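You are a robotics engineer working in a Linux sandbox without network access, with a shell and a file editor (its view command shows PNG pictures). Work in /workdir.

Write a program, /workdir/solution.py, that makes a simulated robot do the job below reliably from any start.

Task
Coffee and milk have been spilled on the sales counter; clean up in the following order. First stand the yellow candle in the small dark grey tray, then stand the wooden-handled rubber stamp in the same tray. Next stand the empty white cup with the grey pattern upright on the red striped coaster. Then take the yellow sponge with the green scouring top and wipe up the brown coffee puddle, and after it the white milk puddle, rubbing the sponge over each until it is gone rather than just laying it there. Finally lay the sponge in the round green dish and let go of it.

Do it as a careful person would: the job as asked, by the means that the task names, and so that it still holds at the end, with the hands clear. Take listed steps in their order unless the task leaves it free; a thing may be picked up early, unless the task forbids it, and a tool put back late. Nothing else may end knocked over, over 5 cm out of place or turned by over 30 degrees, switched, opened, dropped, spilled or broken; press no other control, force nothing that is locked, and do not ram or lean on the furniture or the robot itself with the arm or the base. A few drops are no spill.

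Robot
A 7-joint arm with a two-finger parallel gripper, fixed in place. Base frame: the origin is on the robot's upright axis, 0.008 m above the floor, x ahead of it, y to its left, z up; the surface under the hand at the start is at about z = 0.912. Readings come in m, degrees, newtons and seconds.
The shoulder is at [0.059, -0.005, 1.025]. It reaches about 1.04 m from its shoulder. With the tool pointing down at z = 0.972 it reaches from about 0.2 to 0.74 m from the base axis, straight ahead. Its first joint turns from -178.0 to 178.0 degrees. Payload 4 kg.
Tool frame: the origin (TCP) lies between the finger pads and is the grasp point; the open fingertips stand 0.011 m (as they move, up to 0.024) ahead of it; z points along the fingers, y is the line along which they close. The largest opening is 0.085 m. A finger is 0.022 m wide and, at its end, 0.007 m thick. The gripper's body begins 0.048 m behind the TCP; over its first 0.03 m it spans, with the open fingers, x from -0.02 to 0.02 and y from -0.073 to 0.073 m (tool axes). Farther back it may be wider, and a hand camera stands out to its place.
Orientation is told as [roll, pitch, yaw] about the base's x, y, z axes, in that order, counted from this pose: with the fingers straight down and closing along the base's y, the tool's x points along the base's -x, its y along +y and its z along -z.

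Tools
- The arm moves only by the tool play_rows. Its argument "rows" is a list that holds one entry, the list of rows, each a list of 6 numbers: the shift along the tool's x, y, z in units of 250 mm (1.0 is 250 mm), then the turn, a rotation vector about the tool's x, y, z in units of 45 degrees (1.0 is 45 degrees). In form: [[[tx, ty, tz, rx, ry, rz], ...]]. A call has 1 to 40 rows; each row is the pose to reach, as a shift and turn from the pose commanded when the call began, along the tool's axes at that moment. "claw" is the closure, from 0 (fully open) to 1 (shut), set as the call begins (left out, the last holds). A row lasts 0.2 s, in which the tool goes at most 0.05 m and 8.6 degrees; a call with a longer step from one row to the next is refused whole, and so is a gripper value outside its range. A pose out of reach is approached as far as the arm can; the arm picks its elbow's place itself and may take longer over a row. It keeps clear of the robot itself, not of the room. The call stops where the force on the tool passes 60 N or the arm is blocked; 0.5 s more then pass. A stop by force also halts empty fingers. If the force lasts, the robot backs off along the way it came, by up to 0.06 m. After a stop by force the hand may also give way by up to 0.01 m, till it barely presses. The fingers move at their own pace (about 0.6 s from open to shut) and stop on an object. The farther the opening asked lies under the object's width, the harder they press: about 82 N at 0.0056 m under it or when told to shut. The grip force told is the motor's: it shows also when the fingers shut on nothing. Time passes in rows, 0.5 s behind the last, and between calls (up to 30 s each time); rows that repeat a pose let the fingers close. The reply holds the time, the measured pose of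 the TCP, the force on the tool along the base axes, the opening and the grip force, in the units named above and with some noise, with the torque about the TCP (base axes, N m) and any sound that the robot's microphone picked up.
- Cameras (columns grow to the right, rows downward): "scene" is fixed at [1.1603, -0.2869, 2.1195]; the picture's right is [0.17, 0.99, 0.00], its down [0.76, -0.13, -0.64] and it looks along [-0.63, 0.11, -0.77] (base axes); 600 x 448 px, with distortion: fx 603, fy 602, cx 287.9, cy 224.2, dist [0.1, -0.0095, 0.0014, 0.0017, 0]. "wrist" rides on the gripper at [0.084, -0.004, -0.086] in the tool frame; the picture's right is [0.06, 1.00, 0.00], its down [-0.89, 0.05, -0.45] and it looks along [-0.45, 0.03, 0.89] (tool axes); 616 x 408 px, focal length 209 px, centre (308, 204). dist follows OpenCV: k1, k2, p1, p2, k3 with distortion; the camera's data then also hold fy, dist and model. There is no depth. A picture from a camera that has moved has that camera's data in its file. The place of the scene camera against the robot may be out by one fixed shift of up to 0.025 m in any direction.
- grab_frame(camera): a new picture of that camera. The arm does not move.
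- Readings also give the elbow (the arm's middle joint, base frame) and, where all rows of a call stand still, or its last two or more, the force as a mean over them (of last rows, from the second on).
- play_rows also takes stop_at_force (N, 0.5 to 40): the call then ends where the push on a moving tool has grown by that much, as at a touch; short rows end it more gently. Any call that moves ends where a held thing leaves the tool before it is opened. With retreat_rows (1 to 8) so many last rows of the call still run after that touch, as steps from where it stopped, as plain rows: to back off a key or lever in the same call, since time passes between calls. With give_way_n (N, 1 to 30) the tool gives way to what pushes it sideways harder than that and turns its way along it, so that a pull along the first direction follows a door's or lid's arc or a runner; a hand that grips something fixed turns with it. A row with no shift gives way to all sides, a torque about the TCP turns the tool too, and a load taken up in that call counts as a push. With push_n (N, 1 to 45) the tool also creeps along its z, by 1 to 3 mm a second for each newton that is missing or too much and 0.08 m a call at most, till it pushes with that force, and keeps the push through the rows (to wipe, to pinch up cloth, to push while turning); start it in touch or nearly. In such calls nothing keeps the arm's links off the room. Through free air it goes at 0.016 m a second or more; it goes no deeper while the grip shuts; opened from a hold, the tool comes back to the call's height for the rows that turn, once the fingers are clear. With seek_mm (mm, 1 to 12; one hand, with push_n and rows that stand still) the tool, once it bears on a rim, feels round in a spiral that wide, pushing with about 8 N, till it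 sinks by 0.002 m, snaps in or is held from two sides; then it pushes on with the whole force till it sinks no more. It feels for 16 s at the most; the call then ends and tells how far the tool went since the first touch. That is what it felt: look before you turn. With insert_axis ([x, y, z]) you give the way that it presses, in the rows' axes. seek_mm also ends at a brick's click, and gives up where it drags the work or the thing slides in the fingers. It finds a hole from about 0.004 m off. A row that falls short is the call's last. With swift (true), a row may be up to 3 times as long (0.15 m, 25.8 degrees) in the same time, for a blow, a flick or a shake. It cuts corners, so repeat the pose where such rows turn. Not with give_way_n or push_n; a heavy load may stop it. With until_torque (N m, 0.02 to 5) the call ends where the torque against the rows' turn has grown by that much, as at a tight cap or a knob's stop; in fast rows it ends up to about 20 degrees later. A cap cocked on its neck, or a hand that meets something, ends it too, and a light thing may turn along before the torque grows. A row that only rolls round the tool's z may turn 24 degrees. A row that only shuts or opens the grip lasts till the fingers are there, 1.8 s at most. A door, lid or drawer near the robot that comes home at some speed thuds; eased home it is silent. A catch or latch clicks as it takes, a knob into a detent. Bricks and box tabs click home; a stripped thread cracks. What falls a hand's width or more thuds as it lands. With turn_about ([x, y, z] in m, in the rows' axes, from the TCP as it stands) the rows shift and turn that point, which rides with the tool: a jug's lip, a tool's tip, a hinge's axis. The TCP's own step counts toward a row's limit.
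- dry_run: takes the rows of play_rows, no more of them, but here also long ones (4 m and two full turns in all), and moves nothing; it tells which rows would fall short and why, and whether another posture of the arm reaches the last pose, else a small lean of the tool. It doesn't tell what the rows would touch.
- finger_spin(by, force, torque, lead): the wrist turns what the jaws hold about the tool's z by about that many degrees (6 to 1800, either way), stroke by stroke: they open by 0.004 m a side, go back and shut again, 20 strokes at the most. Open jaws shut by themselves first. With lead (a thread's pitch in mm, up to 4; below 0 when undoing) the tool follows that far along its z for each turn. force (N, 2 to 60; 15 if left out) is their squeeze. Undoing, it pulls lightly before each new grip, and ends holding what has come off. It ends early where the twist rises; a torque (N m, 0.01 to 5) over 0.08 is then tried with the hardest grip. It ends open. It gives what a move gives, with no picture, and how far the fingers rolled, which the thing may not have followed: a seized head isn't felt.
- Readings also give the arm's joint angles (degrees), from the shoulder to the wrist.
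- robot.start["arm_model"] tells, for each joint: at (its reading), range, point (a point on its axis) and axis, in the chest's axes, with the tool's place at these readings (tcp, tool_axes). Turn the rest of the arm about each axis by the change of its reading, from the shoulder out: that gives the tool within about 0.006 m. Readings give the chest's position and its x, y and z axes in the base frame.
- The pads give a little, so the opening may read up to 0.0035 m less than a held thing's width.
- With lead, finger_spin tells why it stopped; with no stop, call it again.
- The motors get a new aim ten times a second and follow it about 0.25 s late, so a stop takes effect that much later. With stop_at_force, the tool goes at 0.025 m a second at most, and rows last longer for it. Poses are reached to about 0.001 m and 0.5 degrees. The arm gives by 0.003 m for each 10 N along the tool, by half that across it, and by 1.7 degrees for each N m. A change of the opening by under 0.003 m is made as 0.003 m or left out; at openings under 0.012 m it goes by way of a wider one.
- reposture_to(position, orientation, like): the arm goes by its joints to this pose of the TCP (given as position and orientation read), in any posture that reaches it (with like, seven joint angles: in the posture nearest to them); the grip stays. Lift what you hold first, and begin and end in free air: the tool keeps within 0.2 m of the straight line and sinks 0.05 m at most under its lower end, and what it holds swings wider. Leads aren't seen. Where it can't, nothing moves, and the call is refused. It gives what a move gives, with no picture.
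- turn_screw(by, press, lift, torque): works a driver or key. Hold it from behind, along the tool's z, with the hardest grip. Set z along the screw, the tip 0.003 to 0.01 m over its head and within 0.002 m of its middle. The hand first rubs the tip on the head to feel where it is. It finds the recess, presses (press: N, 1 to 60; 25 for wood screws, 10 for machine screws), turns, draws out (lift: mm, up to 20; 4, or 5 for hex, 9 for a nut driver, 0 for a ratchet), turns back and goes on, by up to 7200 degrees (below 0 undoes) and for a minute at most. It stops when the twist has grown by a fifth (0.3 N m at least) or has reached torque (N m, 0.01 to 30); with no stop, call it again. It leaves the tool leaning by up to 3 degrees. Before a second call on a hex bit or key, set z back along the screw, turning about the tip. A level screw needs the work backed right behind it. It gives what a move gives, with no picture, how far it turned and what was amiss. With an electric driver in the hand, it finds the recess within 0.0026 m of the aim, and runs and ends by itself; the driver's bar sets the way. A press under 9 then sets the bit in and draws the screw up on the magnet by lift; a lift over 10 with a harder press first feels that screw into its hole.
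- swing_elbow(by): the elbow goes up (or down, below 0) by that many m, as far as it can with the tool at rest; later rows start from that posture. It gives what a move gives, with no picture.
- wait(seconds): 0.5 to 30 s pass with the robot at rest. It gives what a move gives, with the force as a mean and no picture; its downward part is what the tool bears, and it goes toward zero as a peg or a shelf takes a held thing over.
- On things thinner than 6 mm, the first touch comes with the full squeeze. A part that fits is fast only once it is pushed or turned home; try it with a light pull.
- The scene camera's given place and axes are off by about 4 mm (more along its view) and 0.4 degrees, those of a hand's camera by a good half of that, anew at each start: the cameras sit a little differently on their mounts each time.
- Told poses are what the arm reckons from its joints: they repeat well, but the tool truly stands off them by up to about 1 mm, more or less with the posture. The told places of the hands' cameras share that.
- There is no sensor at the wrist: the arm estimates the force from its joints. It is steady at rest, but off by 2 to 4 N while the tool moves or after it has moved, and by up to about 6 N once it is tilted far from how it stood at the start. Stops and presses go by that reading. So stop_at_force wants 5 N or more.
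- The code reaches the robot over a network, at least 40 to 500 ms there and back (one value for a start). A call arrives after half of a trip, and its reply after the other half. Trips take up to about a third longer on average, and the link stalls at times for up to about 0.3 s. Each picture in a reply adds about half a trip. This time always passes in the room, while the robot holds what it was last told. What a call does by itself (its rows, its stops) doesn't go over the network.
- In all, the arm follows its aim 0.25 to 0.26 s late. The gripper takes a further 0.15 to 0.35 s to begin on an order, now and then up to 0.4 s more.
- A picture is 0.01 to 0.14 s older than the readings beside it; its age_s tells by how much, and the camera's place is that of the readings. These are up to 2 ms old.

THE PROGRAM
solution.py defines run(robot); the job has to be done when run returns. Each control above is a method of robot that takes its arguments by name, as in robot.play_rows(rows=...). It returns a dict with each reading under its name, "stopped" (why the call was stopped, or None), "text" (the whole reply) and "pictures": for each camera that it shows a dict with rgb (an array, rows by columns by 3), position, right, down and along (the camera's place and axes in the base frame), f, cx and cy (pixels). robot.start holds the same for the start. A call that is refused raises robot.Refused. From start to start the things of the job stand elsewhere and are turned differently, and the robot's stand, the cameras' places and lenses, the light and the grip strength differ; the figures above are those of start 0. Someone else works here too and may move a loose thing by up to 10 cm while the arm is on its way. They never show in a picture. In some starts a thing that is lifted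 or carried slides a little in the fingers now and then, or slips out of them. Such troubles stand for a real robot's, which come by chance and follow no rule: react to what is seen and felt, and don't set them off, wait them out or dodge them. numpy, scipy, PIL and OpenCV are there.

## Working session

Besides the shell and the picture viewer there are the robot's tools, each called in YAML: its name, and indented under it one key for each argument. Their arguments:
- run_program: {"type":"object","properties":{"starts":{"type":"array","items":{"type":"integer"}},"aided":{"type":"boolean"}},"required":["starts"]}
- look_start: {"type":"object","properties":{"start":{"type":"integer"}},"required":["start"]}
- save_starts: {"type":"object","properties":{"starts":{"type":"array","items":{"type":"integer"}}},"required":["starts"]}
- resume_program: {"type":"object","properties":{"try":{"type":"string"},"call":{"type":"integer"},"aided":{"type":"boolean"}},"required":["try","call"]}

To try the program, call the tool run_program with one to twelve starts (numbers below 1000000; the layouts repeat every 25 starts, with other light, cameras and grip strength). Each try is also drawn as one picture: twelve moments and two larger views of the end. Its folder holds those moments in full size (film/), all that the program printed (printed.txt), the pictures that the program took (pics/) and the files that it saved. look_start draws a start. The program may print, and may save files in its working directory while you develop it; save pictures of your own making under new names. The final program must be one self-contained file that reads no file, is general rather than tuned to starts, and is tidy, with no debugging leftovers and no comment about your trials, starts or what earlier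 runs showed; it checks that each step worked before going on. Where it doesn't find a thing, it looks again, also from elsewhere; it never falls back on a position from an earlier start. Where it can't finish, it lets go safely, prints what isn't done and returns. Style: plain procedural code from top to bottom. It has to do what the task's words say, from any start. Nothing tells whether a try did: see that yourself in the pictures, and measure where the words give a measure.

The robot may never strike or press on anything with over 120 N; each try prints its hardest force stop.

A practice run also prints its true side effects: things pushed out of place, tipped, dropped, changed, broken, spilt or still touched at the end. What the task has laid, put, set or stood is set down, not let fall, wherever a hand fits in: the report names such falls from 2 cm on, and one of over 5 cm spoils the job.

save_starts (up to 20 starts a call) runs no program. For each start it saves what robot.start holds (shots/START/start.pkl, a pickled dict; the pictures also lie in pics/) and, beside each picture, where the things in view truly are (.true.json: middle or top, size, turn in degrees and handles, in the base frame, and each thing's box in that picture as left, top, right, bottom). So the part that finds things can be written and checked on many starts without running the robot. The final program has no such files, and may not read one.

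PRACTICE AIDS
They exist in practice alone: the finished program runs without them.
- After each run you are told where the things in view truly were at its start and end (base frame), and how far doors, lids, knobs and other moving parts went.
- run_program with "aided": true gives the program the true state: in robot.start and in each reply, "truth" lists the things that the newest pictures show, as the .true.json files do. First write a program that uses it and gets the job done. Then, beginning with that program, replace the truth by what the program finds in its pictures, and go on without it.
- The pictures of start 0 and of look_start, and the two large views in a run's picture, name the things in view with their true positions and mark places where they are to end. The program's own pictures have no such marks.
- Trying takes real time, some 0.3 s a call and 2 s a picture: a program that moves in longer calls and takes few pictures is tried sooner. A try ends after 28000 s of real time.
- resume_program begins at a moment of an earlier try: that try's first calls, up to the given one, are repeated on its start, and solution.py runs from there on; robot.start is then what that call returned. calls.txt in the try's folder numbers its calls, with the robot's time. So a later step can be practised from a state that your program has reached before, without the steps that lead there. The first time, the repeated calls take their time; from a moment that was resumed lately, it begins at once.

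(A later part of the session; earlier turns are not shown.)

View /workdir/dev/a.png

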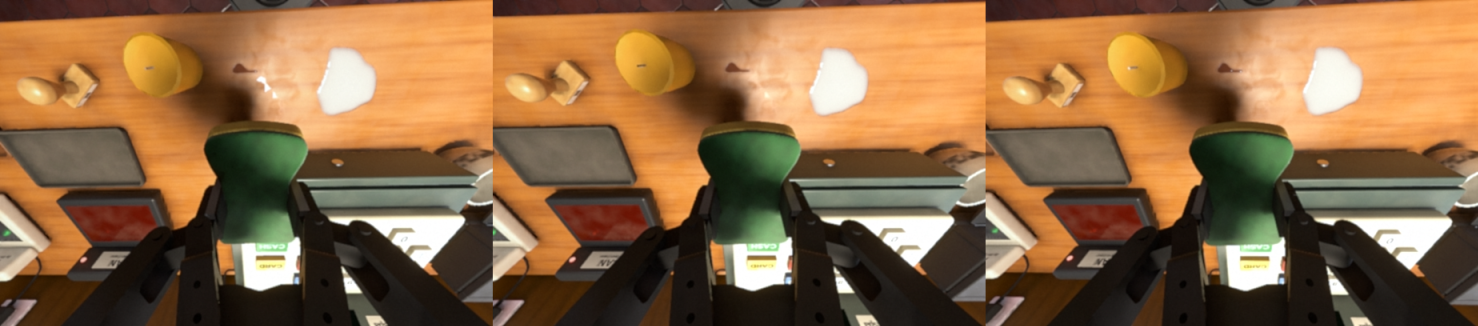

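```bash
cd /workdir; cat dev/main.py
```

```text
"""Tidy the sales counter: candle and stamp into the tray, cup onto the coaster, wipe up, sponge into the dish.

Lengths are in metres and angles in degrees. A pose of the hand is [x, y, z, heading, lean, roll]: the heading is
the side that the hand camera stands out to, the lean is about the line on which the fingers close, and the roll is
across that line.
"""
import itertools

import cv2
import numpy as np
from scipy.spatial.transform import Rotation

# The arm.
SHOULDER = np.array([0.06, 0.0, 1.025])
UPPER_ARM, FOREARM, HAND = 0.421, 0.314, 0.31
FULL_OPENING = 0.085
CAMERA_IN_HAND = np.array([0.08, 0.0, -0.084])
FINGERS_DOWN = np.diag([-1.0, 1.0, -1.0])

# Level outlines by which things are found: (height, length, width). Without a width it is a circle.
OUTLINES = {
    "candle": [(0.089, 0.056, None)],
    "stamp": [(0.063, 0.030, None), (0.015, 0.061, 0.030)],
    "cup": [(0.075, 0.069, None), (0.075, 0.078, None)],
    "sponge": [(0.032, 0.090, 0.060)],
    "tray": [(0.016, 0.200, 0.110)],
    "coaster": [(0.006, 0.110, 0.110)],
    "dish": [(0.030, 0.182, None)],
    "keypad": [(0.115, 0.304, 0.210)],
}
# Ranges of hue (as a difference from the counter's wood), saturation and brightness (as shares of the wood's).
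COLOURS = {
    "wood": ((-9, 9), (0.5, 1.4), (0.55, 2)),
    "candle": ((8, 48), (0.3, 2), (0.25, 2)),
    "stamp": ((-2, 24), (0.5, 1.15), (0.15, 2)),
    "cup": ((-180, 180), (0, 0.62), (0.15, 2)),
    "sponge": ((50, 150), (0.4, 2), (0.05, 1.1)),
    "tray": ((-40, 40), (0, 0.66), (0.1, 0.75)),
    "coaster": ((-45, -11), (0.85, 2), (0.1, 1.2)),
    "dish": ((8, 45), (0.5, 1.5), (0.12, 1.05)),
    "keypad": ((-180, 180), (0, 0.5), (0.8, 3)),
    "coffee": ((-22, 8), (0.95, 2), (0.2, 0.8)),
    "milk": ((-180, 180), (0, 0.45), (0.6, 3)),
}
# Things to carry: height of the grasp, opening on the way in, width between the pads, opening asked to hold it.
GRASPS = {
    "candle": (0.068, 0.082, 0.056, 0.044),
    "stamp": (0.064, 0.056, 0.030, 0.018),
    "cup": (0.072, 0.034, 0.005, 0.0),
    "sponge": (0.032, 0.078, 0.060, 0.040),
}
INSIDE_HEIGHT = {"tray": 0.006, "coaster": 0.006, "dish": 0.007}
# The cash register and the wall behind it, from the keypad's middle: (front, back, half width, height).
REGISTER = [(-0.143, 0.25, 0.17, 0.092), (-0.107, 0.11, 0.153, 0.118), (-0.092, 0.06, 0.138, 0.135),
            (0.105, 0.22, 0.155, 0.23), (0.3, 1.0, 2.0, 0.3)]
SURE = 0.25
MAP_CELL = 0.005


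class Trouble(Exception):
    """A step went wrong in a way that another attempt may put right."""


# Geometry

def wrap(angle):
    return (angle + 180) % 360 - 180


def unit(angle):
    return np.array([np.cos(np.radians(angle)), np.sin(np.radians(angle))])


def bearing(point):
    return np.degrees(np.arctan2(point[1] - SHOULDER[1], point[0] - SHOULDER[0]))


def radius(point):
    return np.linalg.norm(point[:2] - SHOULDER[:2])


def around(angle, distance, z, lean):
    """The pose at that bearing and distance from the shoulder, with the camera outwards."""
    return np.array([*SHOULDER[:2] + distance * unit(angle), z, angle, lean, 0.0])


def tool_axes(pose):
    return Rotation.from_euler("ZYX", [pose[3], -pose[4], pose[5] + 180], degrees=True).as_matrix()


def grid(middle, span, cell):
    steps = np.arange(-round(span / cell), round(span / cell) + 1) * cell
    return np.dstack(np.meshgrid(middle[0] + steps, middle[1] + steps)).astype(np.float32)


MAP = grid((0.35, 0.0), 0.9, MAP_CELL)


def on_map(layer, xy):
    at = np.rint((xy[..., :2] - MAP[0, 0]) / MAP_CELL).astype(int).clip(0, len(MAP) - 1)
    return layer[at[..., 1], at[..., 0]]


def disc(size, cell=MAP_CELL):
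    return (np.linalg.norm(grid((0, 0), size, cell), axis=-1) <= size + cell / 4).astype(np.uint8)


def outside_by(xy, thing, outline):
    """How far points lie outside one of a thing's outlines; below zero they are inside."""
    _, length, width = outline
    offset = xy - thing["xy"]
    if width is None:
        return np.linalg.norm(offset, axis=-1) - thing["scale"] * length / 2
    return np.maximum(np.abs(offset @ unit(thing["yaw"])) - thing["scale"] * length / 2,
                      np.abs(offset @ unit(thing["yaw"] + 90)) - thing["scale"] * width / 2)


def spare_reach(pose):
    """How much farther the arm could stretch at this pose; below zero the pose is out of reach."""
    along = tool_axes(pose)[:, 2]
    wrist = pose[:3] - HAND * along
    distance = np.linalg.norm(wrist - SHOULDER)
    fold = np.arccos(np.clip((distance ** 2 + FOREARM ** 2 - UPPER_ARM ** 2) / (2 * distance * FOREARM), -1, 1))
    slope = np.arcsin((wrist[2] - SHOULDER[2]) / distance) - fold
    bend = np.degrees(np.arccos(along @ [*np.cos(slope) * unit(bearing(wrist)), np.sin(slope)]))
    if bend > 113 or distance < 0.29 or abs(pose[3] - bearing(wrist)) > 162:
        return -0.05
    return UPPER_ARM + FOREARM - 0.012 - distance


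def hand_parts(opening):
    """Corners of the gripper's convex parts in tool axes, each from two sections (half x, inner y, outer y, z)."""
    y = opening / 2
    tip = 0.024 - 0.013 * (max(opening, 0) / FULL_OPENING) ** 2.5
    pad = ((0.012, y, y + 0.008, tip), (0.014, y, y + 0.016, tip - 0.040))
    link = ((0.020, y - 0.002, y + 0.022, tip - 0.038), (0.020, y / 2, 0.063 + y / 4, tip - 0.070))
    knuckle = (link[1], (0.020, 0.0, 0.063 + y / 4, -0.078))
    palm = ((0.024, 0.0, 0.035, -0.047), (0.040, 0.0, 0.045, -0.075))
    return [np.array([(sx * x, side * v, z) for x, a, b, z in part for sx in (-1, 1) for v in (a, b)])
            for part in (pad, link, knuckle, palm) for side in (-1, 1)]


def hand_points(opening):
    """Points on the outside of the gripper, the wrist and the cameras, in tool axes."""
    points = [part[:4] + share * (part[4:] - part[:4]) for part in hand_parts(opening) for share in (0, 0.33, 0.67, 1)]
    points.append([(*0.047 * unit(a), z) for a in range(0, 360, 30) for z in (-0.1, -0.14, -0.2)])
    points.append(list(itertools.product((0.06, 0.085, 0.11), (-0.028, 0, 0.028), (-0.07, -0.11))))
    points.append(list(itertools.product((0.075,), (-0.048, 0, 0.048), (-0.135,))))
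    return np.vstack(points)


# Motion

def measured(job):
    turn = Rotation.from_euler("xyz", job["reading"]["orientation"], degrees=True).as_matrix()
    return np.array(job["reading"]["position"]), turn @ FINGERS_DOWN


def here(job):
    position, axes = measured(job)
    heading, lean, roll = Rotation.from_matrix(axes).as_euler("ZYX", degrees=True)
    by_joint = bearing(position) + job["reading"]["joint angles"][6]
    return np.array([*position, by_joint + wrap(heading - by_joint), -lean, wrap(roll - 180)])


def raised(pose, by):
    return pose + [0, 0, by, 0, 0, 0]


def steps_to(start, goal, speed, turn=38):
    change = goal - start
    count = int(np.ceil(5 * max(np.linalg.norm(change[:3]) / speed, np.linalg.norm(change[3:]) / turn, 0.2)))
    return [start + change * k / count for k in range(1, count + 1)]


def play(job, poses, **options):
    """Run through the poses, one a row. Returns why the arm stopped early, or None."""
    while poses:
        position, axes = measured(job)
        count = min(40, sum(1 for _ in itertools.takewhile(lambda p: abs(p[3] - poses[0][3]) < 160, poses)))
        rows = [[*axes.T @ (p[:3] - position) / 0.25,
                 *Rotation.from_matrix(axes.T @ tool_axes(p)).as_rotvec(degrees=True) / 45] for p in poses[:count]]
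        job["reading"] = job["robot"].play_rows(rows=[np.array(rows).tolist()], **options)
        if job["held"] and not holds(job, job["held"]):
            name, job["held"] = job["held"], None
            job["things"][name]["xy"] = here(job)[:2]
            raise Trouble(f"the {name} slipped out of the fingers")
        if job["reading"]["stopped"]:
            return job["reading"]["stopped"]
        if np.linalg.norm(measured(job)[0] - poses[count - 1][:3]) > 0.015:
            return "it fell short of its aim"
        poses = poses[count:]
    return None


def move(job, *goals, speed=0.15, **options):
    poses = [here(job)]
    for goal in goals:
        poses += steps_to(poses[-1], goal, speed)
    stopped = play(job, poses[1:], **options)
    if stopped:
        raise Trouble(f"the arm stopped: {stopped}")


def travel(job, goal):
    """Go up, round the shoulder above everything on the counter, and on to the goal."""
    start = here(job)
    high = job["counter"] + 0.21
    if np.linalg.norm(goal[:2] - start[:2]) < 0.25 and min(start[2], goal[2]) > high:
        return move(job, goal, speed=0.2)
    way = []
    for share in np.linspace(0, 1, 2 + int(abs(bearing(goal) - bearing(start)) / 25)):
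        pose = start + share * (goal - start)
        angle, distance = (a + share * (b - a) for a, b in ((bearing(start), bearing(goal)), (radius(start), radius(goal))))
        pose[:3] = around(angle, distance, max(pose[2], high), 0)[:3]
        way.append(within_reach(pose))
    return move(job, *way, goal, speed=0.2)


def within_reach(pose):
    """The pose, drawn in towards the shoulder as far as is needed."""
    pose = pose.copy()
    while spare_reach(pose) < 0 and radius(pose) > 0.4:
        pose[:2] -= 0.01 * unit(bearing(pose))
    return pose


def set_opening(job, opening):
    job["reading"] = job["robot"].play_rows(rows=[[[0.0] * 6] * 4], claw=float(np.clip(1 - opening / FULL_OPENING, 0, 1)))


def holds(job, name):
    return job["reading"]["grip_force"] > 1.5 and 0.003 < job["reading"]["grip_width"] < GRASPS[name][2] + 0.012


def touch_down(job, depth):
    """Lower the hand gently, by that much at most, until it stops twice at one height. Returns whether it did."""
    lowest, last = raised(here(job), -depth), np.inf
    while play(job, steps_to(here(job), lowest, 0.008), stop_at_force=6):
        if last - here(job)[2] < 0.0015:
            return True
        last = here(job)[2]
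    return False


# Pictures

def project(view, points):
    x, y, z = np.moveaxis((np.asarray(points, np.float32) - view["position"]) @ view["axes"], -1, 0)
    scale = np.float32(view["f"]) / np.maximum(z, 1e-3)
    return np.stack([view["cx"] - 0.5 + x * scale, view["cy"] - 0.5 + y * scale], -1).astype(np.float32)


def standing_corners(name):
    """Points round a thing that stands at the origin."""
    size = OUTLINES[name][-1][1] / 2 + 0.005
    return np.array([(*size * unit(a), z) for a in range(0, 360, 30) for z in (-0.003, OUTLINES[name][0][0] + 0.003)])


def held_corners(job):
    """Points round the held thing, in tool axes."""
    name, grasp = job["held"], job["grasp"]
    if name == "sponge":
        return np.array(list(itertools.product((-0.052, 0.052), (-0.034, 0.034), (-0.004, 0.036))))
    return (standing_corners(name) + [*grasp["offset"], -GRASPS[name][0]]) @ tool_axes(grasp["pose"] * [0, 0, 0, 0, 1, 1])


def hiding(view, bodies):
    """The view with these convex bodies marked as not seen."""
    seen = np.ones_like(view["seen"])
    for corners in bodies:
        cv2.fillConvexPoly(seen, cv2.convexHull(project(view, corners).clip(-5000, 5000).astype(np.int32)), 0)
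    return dict(view, seen=seen * view["seen"])


def make_view(job, picture):
    """A hand camera picture with its colours set against the wood's, and what the hand hides marked."""
    rgb = cv2.GaussianBlur(np.asarray(picture["rgb"], np.float32) / 255, (0, 0), 0.7)
    view = {key: picture[key] for key in ("f", "cx", "cy")}
    view["position"] = np.array(picture["position"], np.float32)
    view["axes"] = np.array([picture["right"], picture["down"], picture["along"]], np.float32).T
    position, axes = measured(job)
    parts = hand_parts(job["reading"]["grip_width"]) + ([held_corners(job)] if job["held"] else [])
    view = hiding(dict(view, seen=np.ones(rgb.shape[:2], np.float32)), [position + part @ axes.T for part in parts])
    view["seen"] = cv2.erode(view["seen"], np.ones((11, 11)))
    hue, saturation, value = cv2.split(cv2.cvtColor(rgb, cv2.COLOR_RGB2HSV))
    wood = (hue > 10) & (hue < 36) & (saturation > 0.45) & (view["seen"] > 0)
    if wood.mean() > 0.01:
        wood &= value > 0.7 * np.percentile(value[wood], 97)
        job["wood"] = [np.median(channel[wood]) for channel in (hue, saturation, value)]
    view["tone"] = np.dstack([wrap(hue - job["wood"][0]), saturation / job["wood"][1], value / job["wood"][2]])
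    view["log"] = np.log(rgb + 0.12)
    return view


def snap(job):
    return make_view(job, job["robot"].grab_frame(camera="wrist")["pictures"]["wrist"])


def look_at(job, xy, distance=0.34):
    """Take a picture of a place on the counter, keeping whatever is held level."""
    pose = here(job) if job["held"] else around(bearing(xy), 0, 0, np.interp(radius(xy), (0.3, 0.45, 0.8), (10, 22, 35)))
    axes = tool_axes(pose)
    pose[:3] = [*xy, job["counter"]] - axes @ (CAMERA_IN_HAND + distance * np.array([-0.21, 0, 0.98]))
    travel(job, within_reach(pose))
    return snap(job)


def coloured(view, name):
    low, high = np.array(COLOURS[name], float).T
    return (cv2.inRange(view["tone"], low, high) > 0).astype(np.float32)


def from_above(view, xy, z, *images):
    """What is seen of a level plane, then each of the images laid out on that plane."""
    where = project(view, np.dstack([xy, np.full(xy.shape[:2], z, np.float32)])).clip(-9, 2000)
    return [cv2.remap(image, where, None, cv2.INTER_LINEAR) for image in (view["seen"], *images)]


# Finding things

def edges_and_colour(views, name, xy, z, cell):
    """On a level plane: edges that the views agree on (by doubled angle), the thing's colour, and what is seen."""
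    edges = np.zeros(xy.shape, np.float32)
    colour, total = np.zeros((2, *xy.shape[:2]), np.float32)
    for view in views:
        seen, log, fits = from_above(view, xy, z, view["log"], coloured(view, name))
        above = float(view["position"][2] - z)
        weight = cv2.erode(seen, np.ones((5, 5))) / (1 + ((xy - view["position"][:2]) ** 2).sum(-1) / above ** 2) ** 2
        per_pixel = max(1.0, above / view["f"] / cell) / 8
        log = cv2.GaussianBlur(log, (0, 0), 0.7)
        dx, dy = cv2.Sobel(log, -1, 1, 0, scale=per_pixel), cv2.Sobel(log, -1, 0, 1, scale=per_pixel)
        xx, yy, mixed = (dx * dx).sum(-1), (dy * dy).sum(-1), (dx * dy).sum(-1)
        edges += np.dstack([xx - yy, 2 * mixed]) * (weight / (cv2.dilate(xx + yy, None) + 0.03 ** 2))[..., None]
        colour += fits * weight
        total += weight
    return edges / (total[..., None] + 0.01), colour / (total + 0.01), total / (total + 0.01)


def template(length, width, yaw, cell):
    """Kernels of an outline: its line, its normal's direction, its inside, and the stretch that each cell is on."""
    xy = grid((0, 0), np.hypot(length, width or 0) / 2 + 3 * cell, cell)
    if width is None:
        distance, normal = np.linalg.norm(xy, axis=-1) - length / 2, np.arctan2(xy[..., 1], xy[..., 0])
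        stretch = np.floor(normal / np.pi * 3) % 6
    else:
        u, v = xy @ unit(yaw), xy @ unit(yaw + 90)
        past_end, past_side = np.abs(u) - length / 2, np.abs(v) - width / 2
< truncated lines 350-424 >
...h = [{"xy": np.array(middle), "yaw": 0.0, "scale": 1.0, "score": 0.0}], 0.55 * fits[..., 0].max()
    while len(found) <= 10 and fits[..., 0].max() > enough:
        at = np.unravel_index(fits[..., 0].argmax(), xy.shape[:2])
        found.append(refine(job, views, name, {"xy": xy[at], "yaw": fits[at][1], "scale": fits[at][2]}))
        fits[np.linalg.norm(xy - xy[at], axis=-1) < 0.025] = 0
    return max(found, key=lambda thing: thing["score"])


def sweep(job):
    """Pictures of the whole counter, from near and far in turn."""
    views = []
    for k, angle in enumerate(np.linspace(-75, 75, 11) * (1 if bearing(here(job)) < 0 else -1)):
        travel(job, around(angle, 0.33, 1.22, 10) if k % 2 else around(angle, 0.45, 1.25, 27))
        views.append(snap(job))
    return views


def locate(job, name):
    """Look for a thing where it was last seen, then from round about, then over the whole counter."""
    for again in (False, True):
        if again and not job["held"]:
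            job["things"][name] = find(job, sweep(job), name)
        xy, views = job["things"][name]["xy"], []
        for side, distance in ((0, 0.34), (0.07, 0.36), (-0.07, 0.36)):
            views.append(look_at(job, xy + side * unit(bearing(xy) + 90), distance))
            found = find(job, views[-2:], name, xy, 0.14 + abs(side))
            if found["score"] > SURE and (side or np.linalg.norm(found["xy"] - xy) < 0.015):
                job["things"][name] = found
                return found
    raise Trouble(f"the {name} was not found")


def counter_height(views):
    """The height at which the grain of the wood coincides in all views."""
    xy = grid((0.4, 0), 0.7, 0.004)
    images = [(view["log"][..., 1].copy(), coloured(view, "wood")) for view in views]

    def agreement(z):
        total = squares = count = 0
        for view, pair in zip(views, images):
            seen, log, wood = from_above(view, xy, z, *pair)
            use = cv2.erode(seen, np.ones((7, 7))) * (cv2.blur(wood, (9, 9)) > 0.4)
            grain = np.tanh((log - cv2.GaussianBlur(log, (0, 0), 2)) / 0.02) * use
            total, squares, count = total + grain, squares + grain ** 2, count + use
        return (total ** 2 - squares).sum() / (squares * (count - 1)).sum()

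    z = max(np.arange(0.86, 0.98, 0.004), key=agreement)
    return float(max(z + np.linspace(-0.003, 0.003, 7), key=agreement))


def height_bound(job, views):
    """How high things on the map can be at most: a line of sight that ends on bare wood passes over them."""
    heights = np.arange(0, 0.165, 0.01)
    free = np.zeros((len(heights), *MAP.shape[:2]), bool)
    for view in views:
        wood = cv2.morphologyEx(coloured(view, "wood") * view["seen"], cv2.MORPH_OPEN, np.ones((5, 5)))
        for k, height in enumerate(heights):
            free[k] |= from_above(view, MAP, job["counter"] + height, wood)[1] > 0.9
    clear = free[:-3] & free[1:-2] & free[2:-1] & free[3:]
    clear[-1] = True
    return heights[clear.argmax(0)].astype(np.float32)


def colour_share(job, views, name, xy):
    """For places on the counter, the share of the views that show that colour there."""
    layers = np.array([from_above(view, xy, job["counter"], coloured(view, name) * view["seen"]) for view in views])
    return layers[:, 1].sum(0) / (layers[:, 0].sum(0) + 0.01)


def find_puddle(job, views, name, allowed):
    """The points of the largest patch of that colour that lies flat in the allowed part of the map."""
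    wet = ((colour_share(job, views, name, MAP) > 0.55) & allowed).astype(np.uint8)
    wet = cv2.morphologyEx(cv2.morphologyEx(wet, cv2.MORPH_CLOSE, disc(0.005)), cv2.MORPH_OPEN, disc(0.005))
    wood = colour_share(job, views, "wood", MAP)
    count, labels = cv2.connectedComponents(wet)
    best, most = np.zeros((0, 2)), 0.1
    for patch in ((labels == k).astype(np.uint8) for k in range(1, count)):
        rim = cv2.dilate(patch, disc(0.015)) > cv2.dilate(patch, disc(0.005))
        points = MAP[patch > 0]
        score = wood[rim].mean() * min(cv2.distanceTransform(patch, cv2.DIST_L2, 3).max() * MAP_CELL / 0.022, 1) ** 2
        if score > most and np.ptp(points, axis=0).max() < 0.15:
            best, most = points.astype(float), score
    return best


def survey(job):
    """Take up a working posture and map the counter: its height, the fixtures, the things and the puddles."""
    start = here(job)
    move(job, within_reach(raised(start, max(1.2 - start[2], 0))), claw=0.0)
    pose = around(bearing(start), 0.4, 1.25, 25)
    orientation = Rotation.from_matrix(tool_axes(pose) @ FINGERS_DOWN).as_euler("xyz", degrees=True)
    job["reading"] = job["robot"].reposture_to(position=pose[:3].tolist(), orientation=orientation.tolist(),
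                                               like=[float(pose[3]), 0, 0, 70, 0, 90, 0])
    views = sweep(job)
    job["counter"] = counter_height(views)
    keypad = find(job, views, "keypad")
    if keypad["score"] < 0.12:
        raise Trouble("the cash register was not found")
    job["inward"] = min((wrap(keypad["yaw"] + turn) for turn in (-90, 90)), key=lambda a: abs(a - bearing(keypad["xy"])))
    depth, across = ((MAP - keypad["xy"]) @ unit(job["inward"] + turn) for turn in (0, 90))
    wood = colour_share(job, views, "wood", MAP) > 0.7
    edge = np.percentile(depth[wood & (np.abs(across) < 0.5) & (depth > -0.45)], 1)
    fixtures = np.zeros(depth.shape, np.float32)
    for front, back, half_width, height in REGISTER:
        fixtures[(depth > front) & (depth < back) & (np.abs(across) < half_width)] = height
    job["top"] = (depth > edge - 0.01) & (fixtures == 0)
    unexplained = (depth > edge + 0.02) & (cv2.dilate(fixtures, disc(0.01)) == 0)
    for name in (*INSIDE_HEIGHT, *GRASPS):
        job["things"][name] = thing = find(job, views, name)
        if thing["score"] > 0:
            unexplained &= outside_by(MAP, thing, OUTLINES[name][-1]) > 0.008
    for name in ("coffee", "milk"):
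        job["puddles"][name] = points = find_puddle(job, views, name, unexplained)
    for points in job["puddles"].values():
        if len(points):
            unexplained &= np.linalg.norm(MAP - points.mean(0), axis=-1) > 0.06
    others = cv2.morphologyEx(height_bound(job, views) * unexplained, cv2.MORPH_OPEN, disc(0.01))
    job["fixtures"] = np.maximum(fixtures, np.where(others > 0, np.maximum(others, 0.05), 0)).astype(np.float32)


# Planning

def obstacles(job, *but):
    """The heights on the counter without the named things, grown by several margins: (margin, heights)."""
    heights = job["fixtures"].copy()
    for name, thing in job["things"].items():
        for outline in OUTLINES[name] if name not in but else ():
            top = outline[0] + (0.015 if name in ("stamp", "candle") else 0)
            heights = np.maximum(heights, np.float32(top) * (outside_by(MAP, thing, outline) < 0.002))
    return [(margin, cv2.dilate(heights, disc(margin))) for margin in (0.005, 0.01, 0.02, 0.035)]


def crowding(job, heights, points):
    """A cost for points (in the last two axes) that come near obstacles; from about 10 on they may touch."""
    cost = 0
    for (margin, layer), weight in zip(heights, (3000, 500, 80, 15)):
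        under = on_map(layer, points)
        depth = np.where(under > 0, under + margin + job["counter"] - points[..., 2], 0).max(-1)
        cost = cost + weight * (np.clip(depth, 0, 0.01) + 0.1 * np.maximum(depth, 0))
    return cost


def pose_cost(job, heights, points, pose):
    spare = min(spare_reach(pose), spare_reach(raised(pose, 0.07)))
    if spare < 0:
        return 1000 - 1000 * spare
    cramped = crowding(job, heights, pose[:3] + points @ tool_axes(pose).T)
    return cramped + 15 * max(0.08 - spare, 0) + (abs(pose[3] - bearing(pose)) / 150) ** 2 + abs(pose[5]) / 8


def hand_pose(job, name, xy, heading, lean, roll, offset):
    """The hand's pose for a thing that stands at xy, at that offset (along and across the heading) from the hand."""
    position = xy - offset[0] * unit(heading) - offset[1] * unit(heading + 90)
    return np.array([*position, foot_height(job, name, xy) + GRASPS[name][0], heading, lean, roll])


def spots(job, name, holder):
    """Where the thing may be set down, the best place first: in the tray a free end, else the middle."""
    place = job["things"][holder]
    if holder != "tray":
        return [place["xy"]]
    reach = place["scale"] * OUTLINES["tray"][0][1] / 2 - (0.048 if name == "candle" else 0.053)
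    ends = [place["xy"] + side * reach * unit(place["yaw"]) for side in (-1, 1)]
    other = "stamp" if name == "candle" else "candle"
    ends.sort(key=lambda end: -np.linalg.norm(end - job["things"][other]["xy"]))
    return ends[:1] if depth_in(job, other, "tray") > 0 else ends


def plan_release(job, name, holder, lean, offset, heights):
    """The cheapest (cost, pose) at which to let go of a thing that is held in that way."""
    points = hand_points(GRASPS[name][1])
    poses = [(rank, hand_pose(job, name, xy, bearing(xy) + turn, lean, 0, offset))
             for rank, xy in enumerate(spots(job, name, holder)) for turn in range(-150, 151, 15)]
    return min(((2 * rank + pose_cost(job, heights, points, pose), pose) for rank, pose in poses), key=lambda pair: pair[0])


def plan_grasp(job, name, holder):
    """The grasp that leaves the most room and reach, both here and where the thing is to go."""
    thing, points = job["things"][name], hand_points(GRASPS[name][1])
    heights, at_holder = obstacles(job, name), obstacles(job, name, holder)
    headings, leans, rolls = bearing(thing["xy"]) + np.arange(-150, 151, 10), (0, 10, 20, 30, 40), (0,)
    if name == "sponge":
        headings, leans, rolls = thing["yaw"] + np.arange(-360, 361, 180), (0, 10, 20), range(-25, 26, 5)
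    offsets = [(0, 0.037), (0, -0.037)] if name == "cup" else [(0, 0)]
    choices = []
    for lean, offset in itertools.product(leans, np.array(offsets)):
        later = plan_release(job, name, holder, lean, offset, at_holder)[0] + (lean / (5 if name == "sponge" else 40)) ** 2
        for heading, roll in itertools.product(headings, rolls):
            pose = hand_pose(job, name, thing["xy"], heading, lean, roll, offset)
            choices.append({"cost": later + pose_cost(job, heights, points, pose), "pose": pose, "offset": offset})
    grasp = min(choices, key=lambda choice: choice["cost"])
    if grasp["cost"] >= 1000:
        raise Trouble(f"the {name} or the {holder} is out of reach")
    return grasp


# Picking up and setting down

def feel_counter(job):
    """Astride the sponge, touch the counter and rise again, so that the fingertips will stay clear of it."""
    touched = touch_down(job, 0.032)
    move(job, raised(here(job), 0.019 if touched else 0.032), speed=0.05)


def pick_up(job, name, holder):
    _, opening, _, asked = GRASPS[name]
    thing = locate(job, name)
    job["grasp"] = grasp = plan_grasp(job, name, holder)
    travel(job, raised(grasp["pose"], 0.07))
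    close = refine(job, [snap(job)], name, thing)
    if close["score"] < 0.15 or np.linalg.norm(close["xy"] - thing["xy"]) > 0.008:
        raise Trouble(f"the {name} is no longer where it was")
    grasp["pose"][:2] += (close["xy"] - thing["xy"]) / 2
    set_opening(job, opening)
    if play(job, steps_to(here(job), grasp["pose"], 0.025), stop_at_force=9):
        move(job, raised(here(job), 0.05))
        raise Trouble(f"the hand met something on its way down to the {name}")
    if name == "sponge":
        feel_counter(job)
    set_opening(job, asked)
    if not holds(job, name):
        set_opening(job, opening)
        move(job, raised(here(job), 0.06))
        raise Trouble(f"the fingers missed the {name}")
    job["held"] = name


def carry(job, goal):
    """Bring the held thing over the goal pose, no higher than what is on the way calls for."""
    name, start = job["held"], here(job)
    layer = obstacles(job, name)[1][1]
    points = np.vstack([hand_points(GRASPS[name][2]), held_corners(job)])
    way = steps_to(start, goal, 0.05)
    high = goal[2] + 0.025
    for pose in way:
        at = points @ tool_axes(pose).T
        high = max(high, job["counter"] + 0.018 + (on_map(layer, at[:, :2] + pose[:2]) - at[:, 2]).max())
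    high = min(high, job["counter"] + 0.24)
    over = [within_reach(raised(pose, max(high - pose[2], 0))) for pose in (start, goal)]
    move(job, *over, raised(goal, min(high - goal[2], 0.06)), speed=0.1)


def let_go(job):
    name, job["held"] = job["held"], None
    pose, offset = here(job), job["grasp"]["offset"]
    job["things"][name]["xy"] = pose[:2] + offset[0] * unit(pose[3]) + offset[1] * unit(pose[3] + 90)
    set_opening(job, GRASPS[name][1])
    move(job, raised(pose, 0.065), speed=0.06)


def set_down(job, name, holder):
    for _ in range(3):
        grasp = job["grasp"]
        cost, pose = plan_release(job, name, holder, grasp["pose"][4], grasp["offset"], obstacles(job, name, holder))
        if cost >= 1000:
            raise Trouble(f"the {holder} is out of reach with this grasp")
        carry(job, pose)
        seen = refine(job, [snap(job)], holder, job["things"][holder])
        if seen["score"] > 0.19:
            break
        locate(job, holder)
    else:
        raise Trouble(f"the {holder} was not seen under the {name}")
    move(job, raised(pose, 0.022), speed=0.06)
    if not touch_down(job, 0.036):
        raise Trouble(f"nothing bore the {name}")
    let_go(job)


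def is_in(job, name, holder):
    """Look whether the thing stands well inside the holder."""
    place, thing = locate(job, holder), locate(job, name)
    return outside_by(thing["xy"], place, OUTLINES[holder][0]) < -0.033


# Wiping

def wipe(job, name):
    points = job["puddles"][name]
    middle = points.mean(0)
    heading = bearing(middle) + (160 if wrap(job["inward"] - bearing(middle)) < 0 else -160)
    pose = hand_pose(job, "sponge", middle, heading, 0, 0, (0, 0))
    for k in range(3):
        carry(job, pose)
        move(job, raised(pose, 0.012))
        touch_down(job, 0.025)
        p = here(job)
        t = np.array([*unit(job["inward"] + 90), 0, 0, 0, 0]) * 0.025
        move(job, p + t, p - t, p, speed=0.06, push_n=8)
        move(job, raised(here(job), 0.05))
        look_at(job, middle, 0.28)
        job["robot"].grab_frame(camera="scene")


def run(robot):
    job = {"robot": robot, "reading": robot.start, "held": None, "things": {}, "puddles": {}, "counter": 0.93,
           "wood": (26, 0.66, 0.8), "top": np.ones(MAP.shape[:2], bool)}
    survey(job)
    for name, holder in (("candle", "tray"), ("stamp", "tray"), ("cup", "coaster"))[:0]:
        locate(job, holder)
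        pick_up(job, name, holder)
        set_down(job, name, holder)
        print(is_in(job, name, holder))
    pick_up(job, "sponge", "dish")
    wipe(job, "coffee")
    wipe(job, "milk")
    set_down(job, "sponge", "dish")
    print(is_in(job, "sponge", "dish"))
```

```bash
cd /workdir; cat dev/shim.py; cat dev/build.sh; cat dev/ed.py; cat dev/common.py; ls runs; tail -n 50 runs/010_start13/trace.txt | cut -c1-260
```

```text
# ---- development shim (not part of the final program)
import pickle as _pk, traceback as _tb
_TR = []
def _f(x):
    if isinstance(x, dict):
        return 'job' if 'robot' in x else 'view' if 'tone' in x else '{' + ' '.join(f'{k}={_f(v)}' for k, v in x.items()) + '}'
    if isinstance(x, np.ndarray): return str(np.round(x.astype(float), 3).tolist()) if x.size <= 8 else f'arr{x.shape}'
    if isinstance(x, (list, tuple)): return '(' + ','.join(map(_f, x)) + ')' if len(x) <= 4 else f'list{len(x)}'
    if isinstance(x, (float, np.floating)): return f'{x:.3f}'
    return str(x)
def _trace(name):
    fn = globals()[name]
    def g(*a, **k):
        _trace.depth += 1
        try: r = fn(*a, **k)
        finally: _trace.depth -= 1
        if _trace.depth == 0: _TR.append(f"   {name} {' '.join(x for x in a if isinstance(x, str))} -> {_f(r)}")
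        return r
    globals()[name] = g
_trace.depth = 0
for _n in 'find refine plan_grasp plan_release counter_height find_puddle plan_strokes residue sponge_in_hand find_lying'.split():
    if _n in globals(): _trace(_n)
class _Rec:
    def __init__(s, robot): s.r = robot; s.start = robot.start; s.Refused = robot.Refused; s.log = [('start', {}, robot.start)]
    def __getattr__(s, n):
        def call(**k):
            try: r = getattr(s.r, n)(**k)
            except s.Refused as e:
                s.log.append((n, k, str(e))); _TR.append(f'{len(s.log)-1} {n} REFUSED {e}'); raise
            s.log.append((n, k, r))
            o = {a: b for a, b in k.items() if a not in ('rows', 'position', 'orientation', 'like')}
            _TR.append(f"{len(s.log)-1} {n[:4]} {_f(o)}" + ('' if 'position' not in r else f" t{r['time_s']} {_f(np.array(r['position']))} {[round(x) for x in r['orientation']]} F{r['contact_force']} w{r['grip_width']} g{r['grip_force']} {(r['stopped'] or '')[:70]} {[v for a, v in r.items() if 'sound' in a or 'hear' in a] or ''}").replace(', ', ','))
            return r
        return call
_run = run
_print = print
def print(*a):
    _TR.append('PRINT ' + ' '.join(map(str, a))); _print(*a)
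def run(robot):
    rec = _Rec(robot)
    try: _run(rec)
    finally:
        _pk.dump(rec.log, open('rec.pkl', 'wb')); open('trace.txt', 'w').write('\n'.join(_TR) + '\n')
cat /workdir/dev/main.py /workdir/dev/shim.py > /workdir/solution.py; python3 -c "import sys; sys.path.insert(0,'/workdir'); import solution"
P='/workdir/dev/main.py'
def rep(a,b,n=1):
    s=open(P).read(); assert s.count(a)==n,(s.count(a),a); open(P,'w').write(s.replace(a,b))
def fn(name,new):
    "replace top-level function"
    import re
    s=open(P).read(); a=s.index(f'\ndef {name}(')+1; m=re.search(r'\n\n\n',s[a:]); b=a+m.start() if m else len(s.rstrip())
    open(P,'w').write(s[:a]+new.strip('\n')+s[b:] if new.strip() else s[:a]+s[b+3:])
import pickle, glob, numpy as np, cv2, sys
sys.path.insert(0,'/workdir'); sys.path.insert(0,'/workdir/dev')
from mont import mont
def load(d):
    L=pickle.load(open(d+'/log.pkl','rb')); T={}
    for e in L:
        for t in e[1].get('truth',[]): T.setdefault(t['name'],t)
    return [(e[0],e[1]['pictures']['wrist']) for e in L if 'wrist' in e[1]['pictures']], T
RUNS=sorted(glob.glob('/workdir/runs/006_*'),key=lambda s:int(s.split('start')[1]))
def proj(v,P):
    d=np.asarray(P)-v['position']; z=np.maximum(d@v['along'],1e-3)
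    return np.stack([v['cx']+v['f']*(d@v['right'])/z, v['cy']+v['f']*(d@v['down'])/z],-1)
NAMES=dict(candle='beeswax candle',tray='jewellery tray',stamp='rubber stamp',cup='white dye cup',coaster='felted coaster',sponge='sponge',dish='glazed dish')
from scipy.spatial.transform import Rotation
def loadv(d,vis):
    L=pickle.load(open(d+'/log.pkl','rb')); out=[]
    for tag,g,r in L:
        if 'wrist' not in g['pictures']: continue
        R=Rotation.from_euler('xyz',r['orientation'],degrees=True).as_matrix()@np.diag([-1.,1,-1])
        v=vis.make_view(g['pictures']['wrist'],[c@R.T+r['position'] for c in vis.hand_parts(r['grip_width'])]); v['rgb']=g['pictures']['wrist']['rgb']
        out.append((tag,v))
    return out, load(d)[1]
003_start3
004_start3
005_start3
006_start0
006_start1
006_start13
006_start17
006_start18
006_start2
006_start21
006_start23
006_start24
006_start5
007_start13
008_start13
009_start13
010_start13
   find cup -> {xy=[0.584, 0.174] yaw=0.000 scale=1.000 score=0.517}
   find sponge -> {xy=[0.43, 0.112] yaw=81.500 scale=1.000 score=0.554}
   find_puddle coffee -> arr(187, 2)
   find_puddle milk -> arr(340, 2)
25 play {} t64.9 [0.352,0.09,1.152] [0,17,-163] F[-2.1,-3.2,-1.0] w0.0853 g0.0  
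26 grab {camera=wrist}
   find sponge -> {xy=[0.43, 0.112] yaw=83.000 scale=1.000 score=0.589}
   plan_grasp sponge dish -> {cost=0.195 pose=[0.43, 0.112, 0.947, 83.0, 0.0, 0.0] offset=[0.0, 0.0]}
27 play {} t68.9 [0.431,0.111,1.017] [0,0,-97] F[0.0,0.9,-0.7] w0.0853 g0.1  
28 grab {camera=wrist}
   refine sponge -> {xy=[0.426, 0.114] yaw=83.000 scale=1.000 score=0.556}
29 play {claw=0.082} t71.1 [0.431,0.112,1.017] [0,0,-97] F[0.0,0.8,-0.9] w0.0785 g0.1  
30 play {stop_at_force=9} t74.8 [0.428,0.113,0.946] [0,0,-97] F[-3.3,-0.8,-0.3] w0.0781 g0.0  
31 play {stop_at_force=6} t79.1 [0.428,0.113,0.924] [0,0,-97] F[-3.1,-0.1,1.8] w0.0785 g0.6 stopped in row 19: the force on the tool changed by as much as was ask 
32 play {stop_at_force=6} t80.5 [0.428,0.113,0.924] [0,0,-97] F[-3.0,-0.6,1.7] w0.0785 g0.3 stopped in row 4: the force on the tool changed by as much as was aske 
33 play {} t81.6 [0.428,0.113,0.942] [0,0,-97] F[-2.6,0.2,-0.5] w0.0785 g0.1  
34 play {claw=0.529} t84.4 [0.429,0.113,0.944] [0,0,-97] F[-2.1,0.0,5.3] w0.0418 g7.8  
35 play {} t90.1 [0.436,-0.051,1.017] [0,0,108] F[-0.7,1.2,-1.7] w0.0418 g5.7  
36 play {} t94.0 [0.441,-0.167,1.007] [0,0,-4] F[-1.0,0.7,0.6] w0.0418 g5.9  
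37 play {} t95.0 [0.442,-0.167,0.959] [0,0,-4] F[-0.2,1.2,0.0] w0.0418 g5.7  
38 play {stop_at_force=6} t98.5 [0.442,-0.167,0.944] [0,0,-4] F[-1.2,0.0,1.9] w0.0428 g7.8 stopped in row 14: the force on the tool changed by as much as was ask 
39 play {stop_at_force=6} t100.3 [0.442,-0.168,0.943] [0,0,-3] F[-2.3,1.0,3.2] w0.0425 g8.5 stopped in row 6: the force on the tool changed by as much as was aske 
40 play {stop_at_force=6} t102.1 [0.442,-0.167,0.942] [0,0,-4] F[-2.5,0.1,5.2] w0.0425 g7.7 stopped in row 5: the force on the tool changed by as much as was aske 
41 play {push_n=8} t104.9 [0.442,-0.171,0.939] [-1,0,-4] F[-3.0,-6.6,5.0] w0.0428 g8.2  
42 play {} t106.4 [0.442,-0.167,0.985] [0,0,-4] F[-0.9,-1.4,-2.4] w0.0418 g6.3  
43 play {} t108.3 [0.463,-0.17,1.105] [0,0,-4] F[-1.5,-1.6,-0.8] w0.0425 g5.7  
44 grab {camera=wrist}
45 grab {camera=scene}
46 play {} t111.3 [0.441,-0.167,0.972] [0,0,-4] F[-1.3,1.7,-1.7] w0.0425 g5.7  
47 play {} t112.1 [0.442,-0.168,0.959] [0,0,-3] F[-0.8,0.0,-1.8] w0.0425 g5.6  
48 play {stop_at_force=6} t115.5 [0.442,-0.168,0.945] [0,0,-3] F[-1.1,-2.8,-0.2] w0.0425 g6.8 stopped in row 14: the force on the tool changed by as much as was ask 
49 play {stop_at_force=6} t117.2 [0.443,-0.168,0.943] [0,0,-3] F[-1.5,-2.3,3.0] w0.0425 g8.4 stopped in row 5: the force on the tool changed by as much as was aske 
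50 play {stop_at_force=6} t119.3 [0.443,-0.168,0.941] [0,0,-3] F[-2.4,-2.5,4.2] w0.0428 g8.6 stopped in row 6: the force on the tool changed by as much as was aske 
51 play {stop_at_force=6} t121.2 [0.443,-0.169,0.941] [0,0,-3] F[-2.1,-1.6,4.0] w0.0428 g8.0 stopped in row 5: the force on the tool changed by as much as was aske 
52 play {push_n=8} t124.0 [0.442,-0.172,0.937] [0,0,-3] F[-2.2,-7.4,6.2] w0.0428 g8.6  
53 play {} t125.1 [0.442,-0.168,0.984] [1,0,-3] F[-1.3,-1.0,-3.4] w0.0418 g6.1  
54 play {} t127.0 [0.464,-0.17,1.106] [0,0,-3] F[-2.4,-1.7,-1.1] w0.0418 g6.2  
55 grab {camera=wrist}
56 grab {camera=scene}
57 play {} t129.9 [0.442,-0.168,0.971] [0,0,-4] F[-1.0,0.9,-2.2] w0.0418 g6.0  
58 play {} t130.8 [0.442,-0.167,0.959] [0,0,-4] F[-0.5,0.5,-0.2] w0.0418 g6.2  
59 play {stop_at_force=6} t134.2 [0.442,-0.168,0.944] [0,0,-4] F[-1.0,-0.2,2.9] w0.0425 g6.9 stopped in row 14: the force on the tool changed by as much as was ask 
60 play {stop_at_force=6} t136.2 [0.442,-0.168,0.942] [0,0,-4] F[0.1,-1.2,4.1] w0.0428 g8.1 stopped in row 7: the force on the tool changed by as much as was aske 
61 play {stop_at_force=6} t138.0 [0.442,-0.168,0.941] [0,0,-4] F[-0.7,-1.0,4.9] w0.0428 g8.5 stopped in row 5: the force on the tool changed by as much as was aske 
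62 play {push_n=8} t140.9 [0.442,-0.172,0.937] [-1,0,-4] F[-2.6,-6.6,5.4] w0.0428 g8.7  
63 play {} t142.1 [0.442,-0.168,0.983] [0,0,-4] F[-0.9,-0.6,-2.8] w0.0418 g6.5  
64 play {} t143.9 [0.463,-0.167,1.105] [0,0,-4] F[-0.5,-1.7,-2.1] w0.0418 g6.5  
65 grab {camera=wrist}
66 grab {camera=scene}
67 play {} t150.5 [0.335,-0.589,1.06] [0,0,-45] F[0.0,0.0,-1.7] w0.0418 g5.9  
```

```bash
cd /workdir; sed -n 345,428p dev/main.py; ls dev
```

```text
        stretch = np.floor(normal / np.pi * 3) % 6
    else:
        u, v = xy @ unit(yaw), xy @ unit(yaw + 90)
        past_end, past_side = np.abs(u) - length / 2, np.abs(v) - width / 2
        distance, normal = np.maximum(past_end, past_side), np.radians(yaw + 90 * (past_side > past_end))
        stretch = np.where(past_side > past_end, 2 + (v > 0), u > 0)
    return np.exp(-0.5 * (distance / (0.7 * cell)) ** 2), normal, (distance < 0) / (distance < 0).sum(), stretch


def spread(image, kernel):
    return cv2.filter2D(image, -1, kernel.astype(np.float32), borderType=cv2.BORDER_CONSTANT)


def match(views, name, foot, middle, span, cell, yaws, scales, all_round):
    """For places round the middle, the best (score, yaw, scale). With all_round, every stretch has to show."""
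    xy = grid(middle, span + OUTLINES[name][-1][1] * 0.8, cell)
    layers = [edges_and_colour(views, name, xy, foot + height, cell) for height, _, _ in OUTLINES[name]]
    best = np.zeros((*xy.shape[:2], 3))
    for yaw, scale in itertools.product(yaws if OUTLINES[name][-1][2] else [0], scales):
        outline, colour = [], []
        for (_, length, width), (edges, fits, seen) in zip(OUTLINES[name], layers):
            line, normal, inside, stretch = template(length * scale, width and width * scale, yaw, cell)
            for part in [line * (stretch == k) for k in np.unique(stretch)] if all_round else [line]:
                part = part / part.sum()
                shown = spread(edges[..., 0], part * np.cos(2 * normal)) + spread(edges[..., 1], part * np.sin(2 * normal))
                outline.append(np.log(np.clip(shown + 0.2 * (1 - spread(seen, part)), 0.02, 0.6)))
            colour.append(spread(fits, inside) / np.maximum(spread(seen, inside), 0.2))
        score = np.exp(np.mean(outline, 0)) * np.minimum(np.mean(colour, 0) / 0.8, 1)
        better = score > best[..., 0]
        best[better, 0], best[better, 1:] = score[better], (yaw, scale)
    best[np.abs(xy - middle).max(-1) > span] = 0
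    return xy, best


def search_cell(name):
    return float(np.interp(OUTLINES[name][-1][1], (0.078, 0.09, 0.2, 0.3), (0.0025, 0.004, 0.004, 0.006)))


def foot_height(job, name, xy):
    """The height of what a thing at that place stands on."""
    for holder, height in INSIDE_HEIGHT.items():
        if name in GRASPS and holder in job["things"] and outside_by(xy, job["things"][holder], OUTLINES[holder][0]) < 0:
            return job["counter"] + height
    return job["counter"]


def uncluttered(job, views, name):
    """The views without the things that stand in the named holder."""
    if name not in INSIDE_HEIGHT:
        return views
    inside = [other for other in GRASPS if other != job["held"] and depth_in(job, other, name) > 0]
    bodies = [standing_corners(other) + [*job["things"][other]["xy"], job["counter"] + INSIDE_HEIGHT[name]] for other in inside]
    return [hiding(view, bodies) for view in views]


def depth_in(job, name, holder):
    """How far the thing's middle was last seen inside the holder's edge."""
    if name not in job["things"] or holder not in job["things"]:
        return -np.inf
    return -outside_by(job["things"][name]["xy"], job["things"][holder], OUTLINES[holder][0])


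def refine(job, views, name, guess):
    views = uncluttered(job, views, name)
    xy, fits = match(views, name, foot_height(job, name, guess["xy"]), guess["xy"], 0.009, search_cell(name) / 2,
                     guess["yaw"] + np.arange(-6, 7, 1.5), guess["scale"] + np.array([-0.03, 0, 0.03]), True)
    at = np.unravel_index(fits[..., 0].argmax(), xy.shape[:2])
    score, yaw, scale = fits[at]
    return {"xy": xy[at].astype(float), "yaw": yaw, "scale": scale if name == "tray" else 1.0, "score": score}


def find(job, views, name, middle=(0.35, 0.0), span=0.8):
    """The likeliest place of a thing on the counter, with its score."""
    scales = (0.93, 1.0, 1.07) if name == "tray" else (1.0,)
    yaws = range(0, 180, 6 if OUTLINES[name][-1][1] > 0.15 else 10)
    views = uncluttered(job, views, name)
    xy, fits = match(views, name, job["counter"], np.array(middle), span, search_cell(name), yaws, scales, False)
    fits[~on_map(job["top"], xy)] = 0
    found, enough = [{"xy": np.array(middle), "yaw": 0.0, "scale": 1.0, "score": 0.0}], 0.55 * fits[..., 0].max()
    while len(found) <= 10 and fits[..., 0].max() > enough:
        at = np.unravel_index(fits[..., 0].argmax(), xy.shape[:2])
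        found.append(refine(job, views, name, {"xy": xy[at], "yaw": fits[at][1], "scale": fits[at][2]}))
        fits[np.linalg.norm(xy - xy[at], axis=-1) < 0.025] = 0
    return max(found, key=lambda thing: thing["score"])
a.png
b.png
build.sh
collect.py
common.py
ed.py
main.py
mont.py
shim.py
t1.py
t2.py
t3.py
t4.py
t5.py
t6.py
tab.py
vis.py
```

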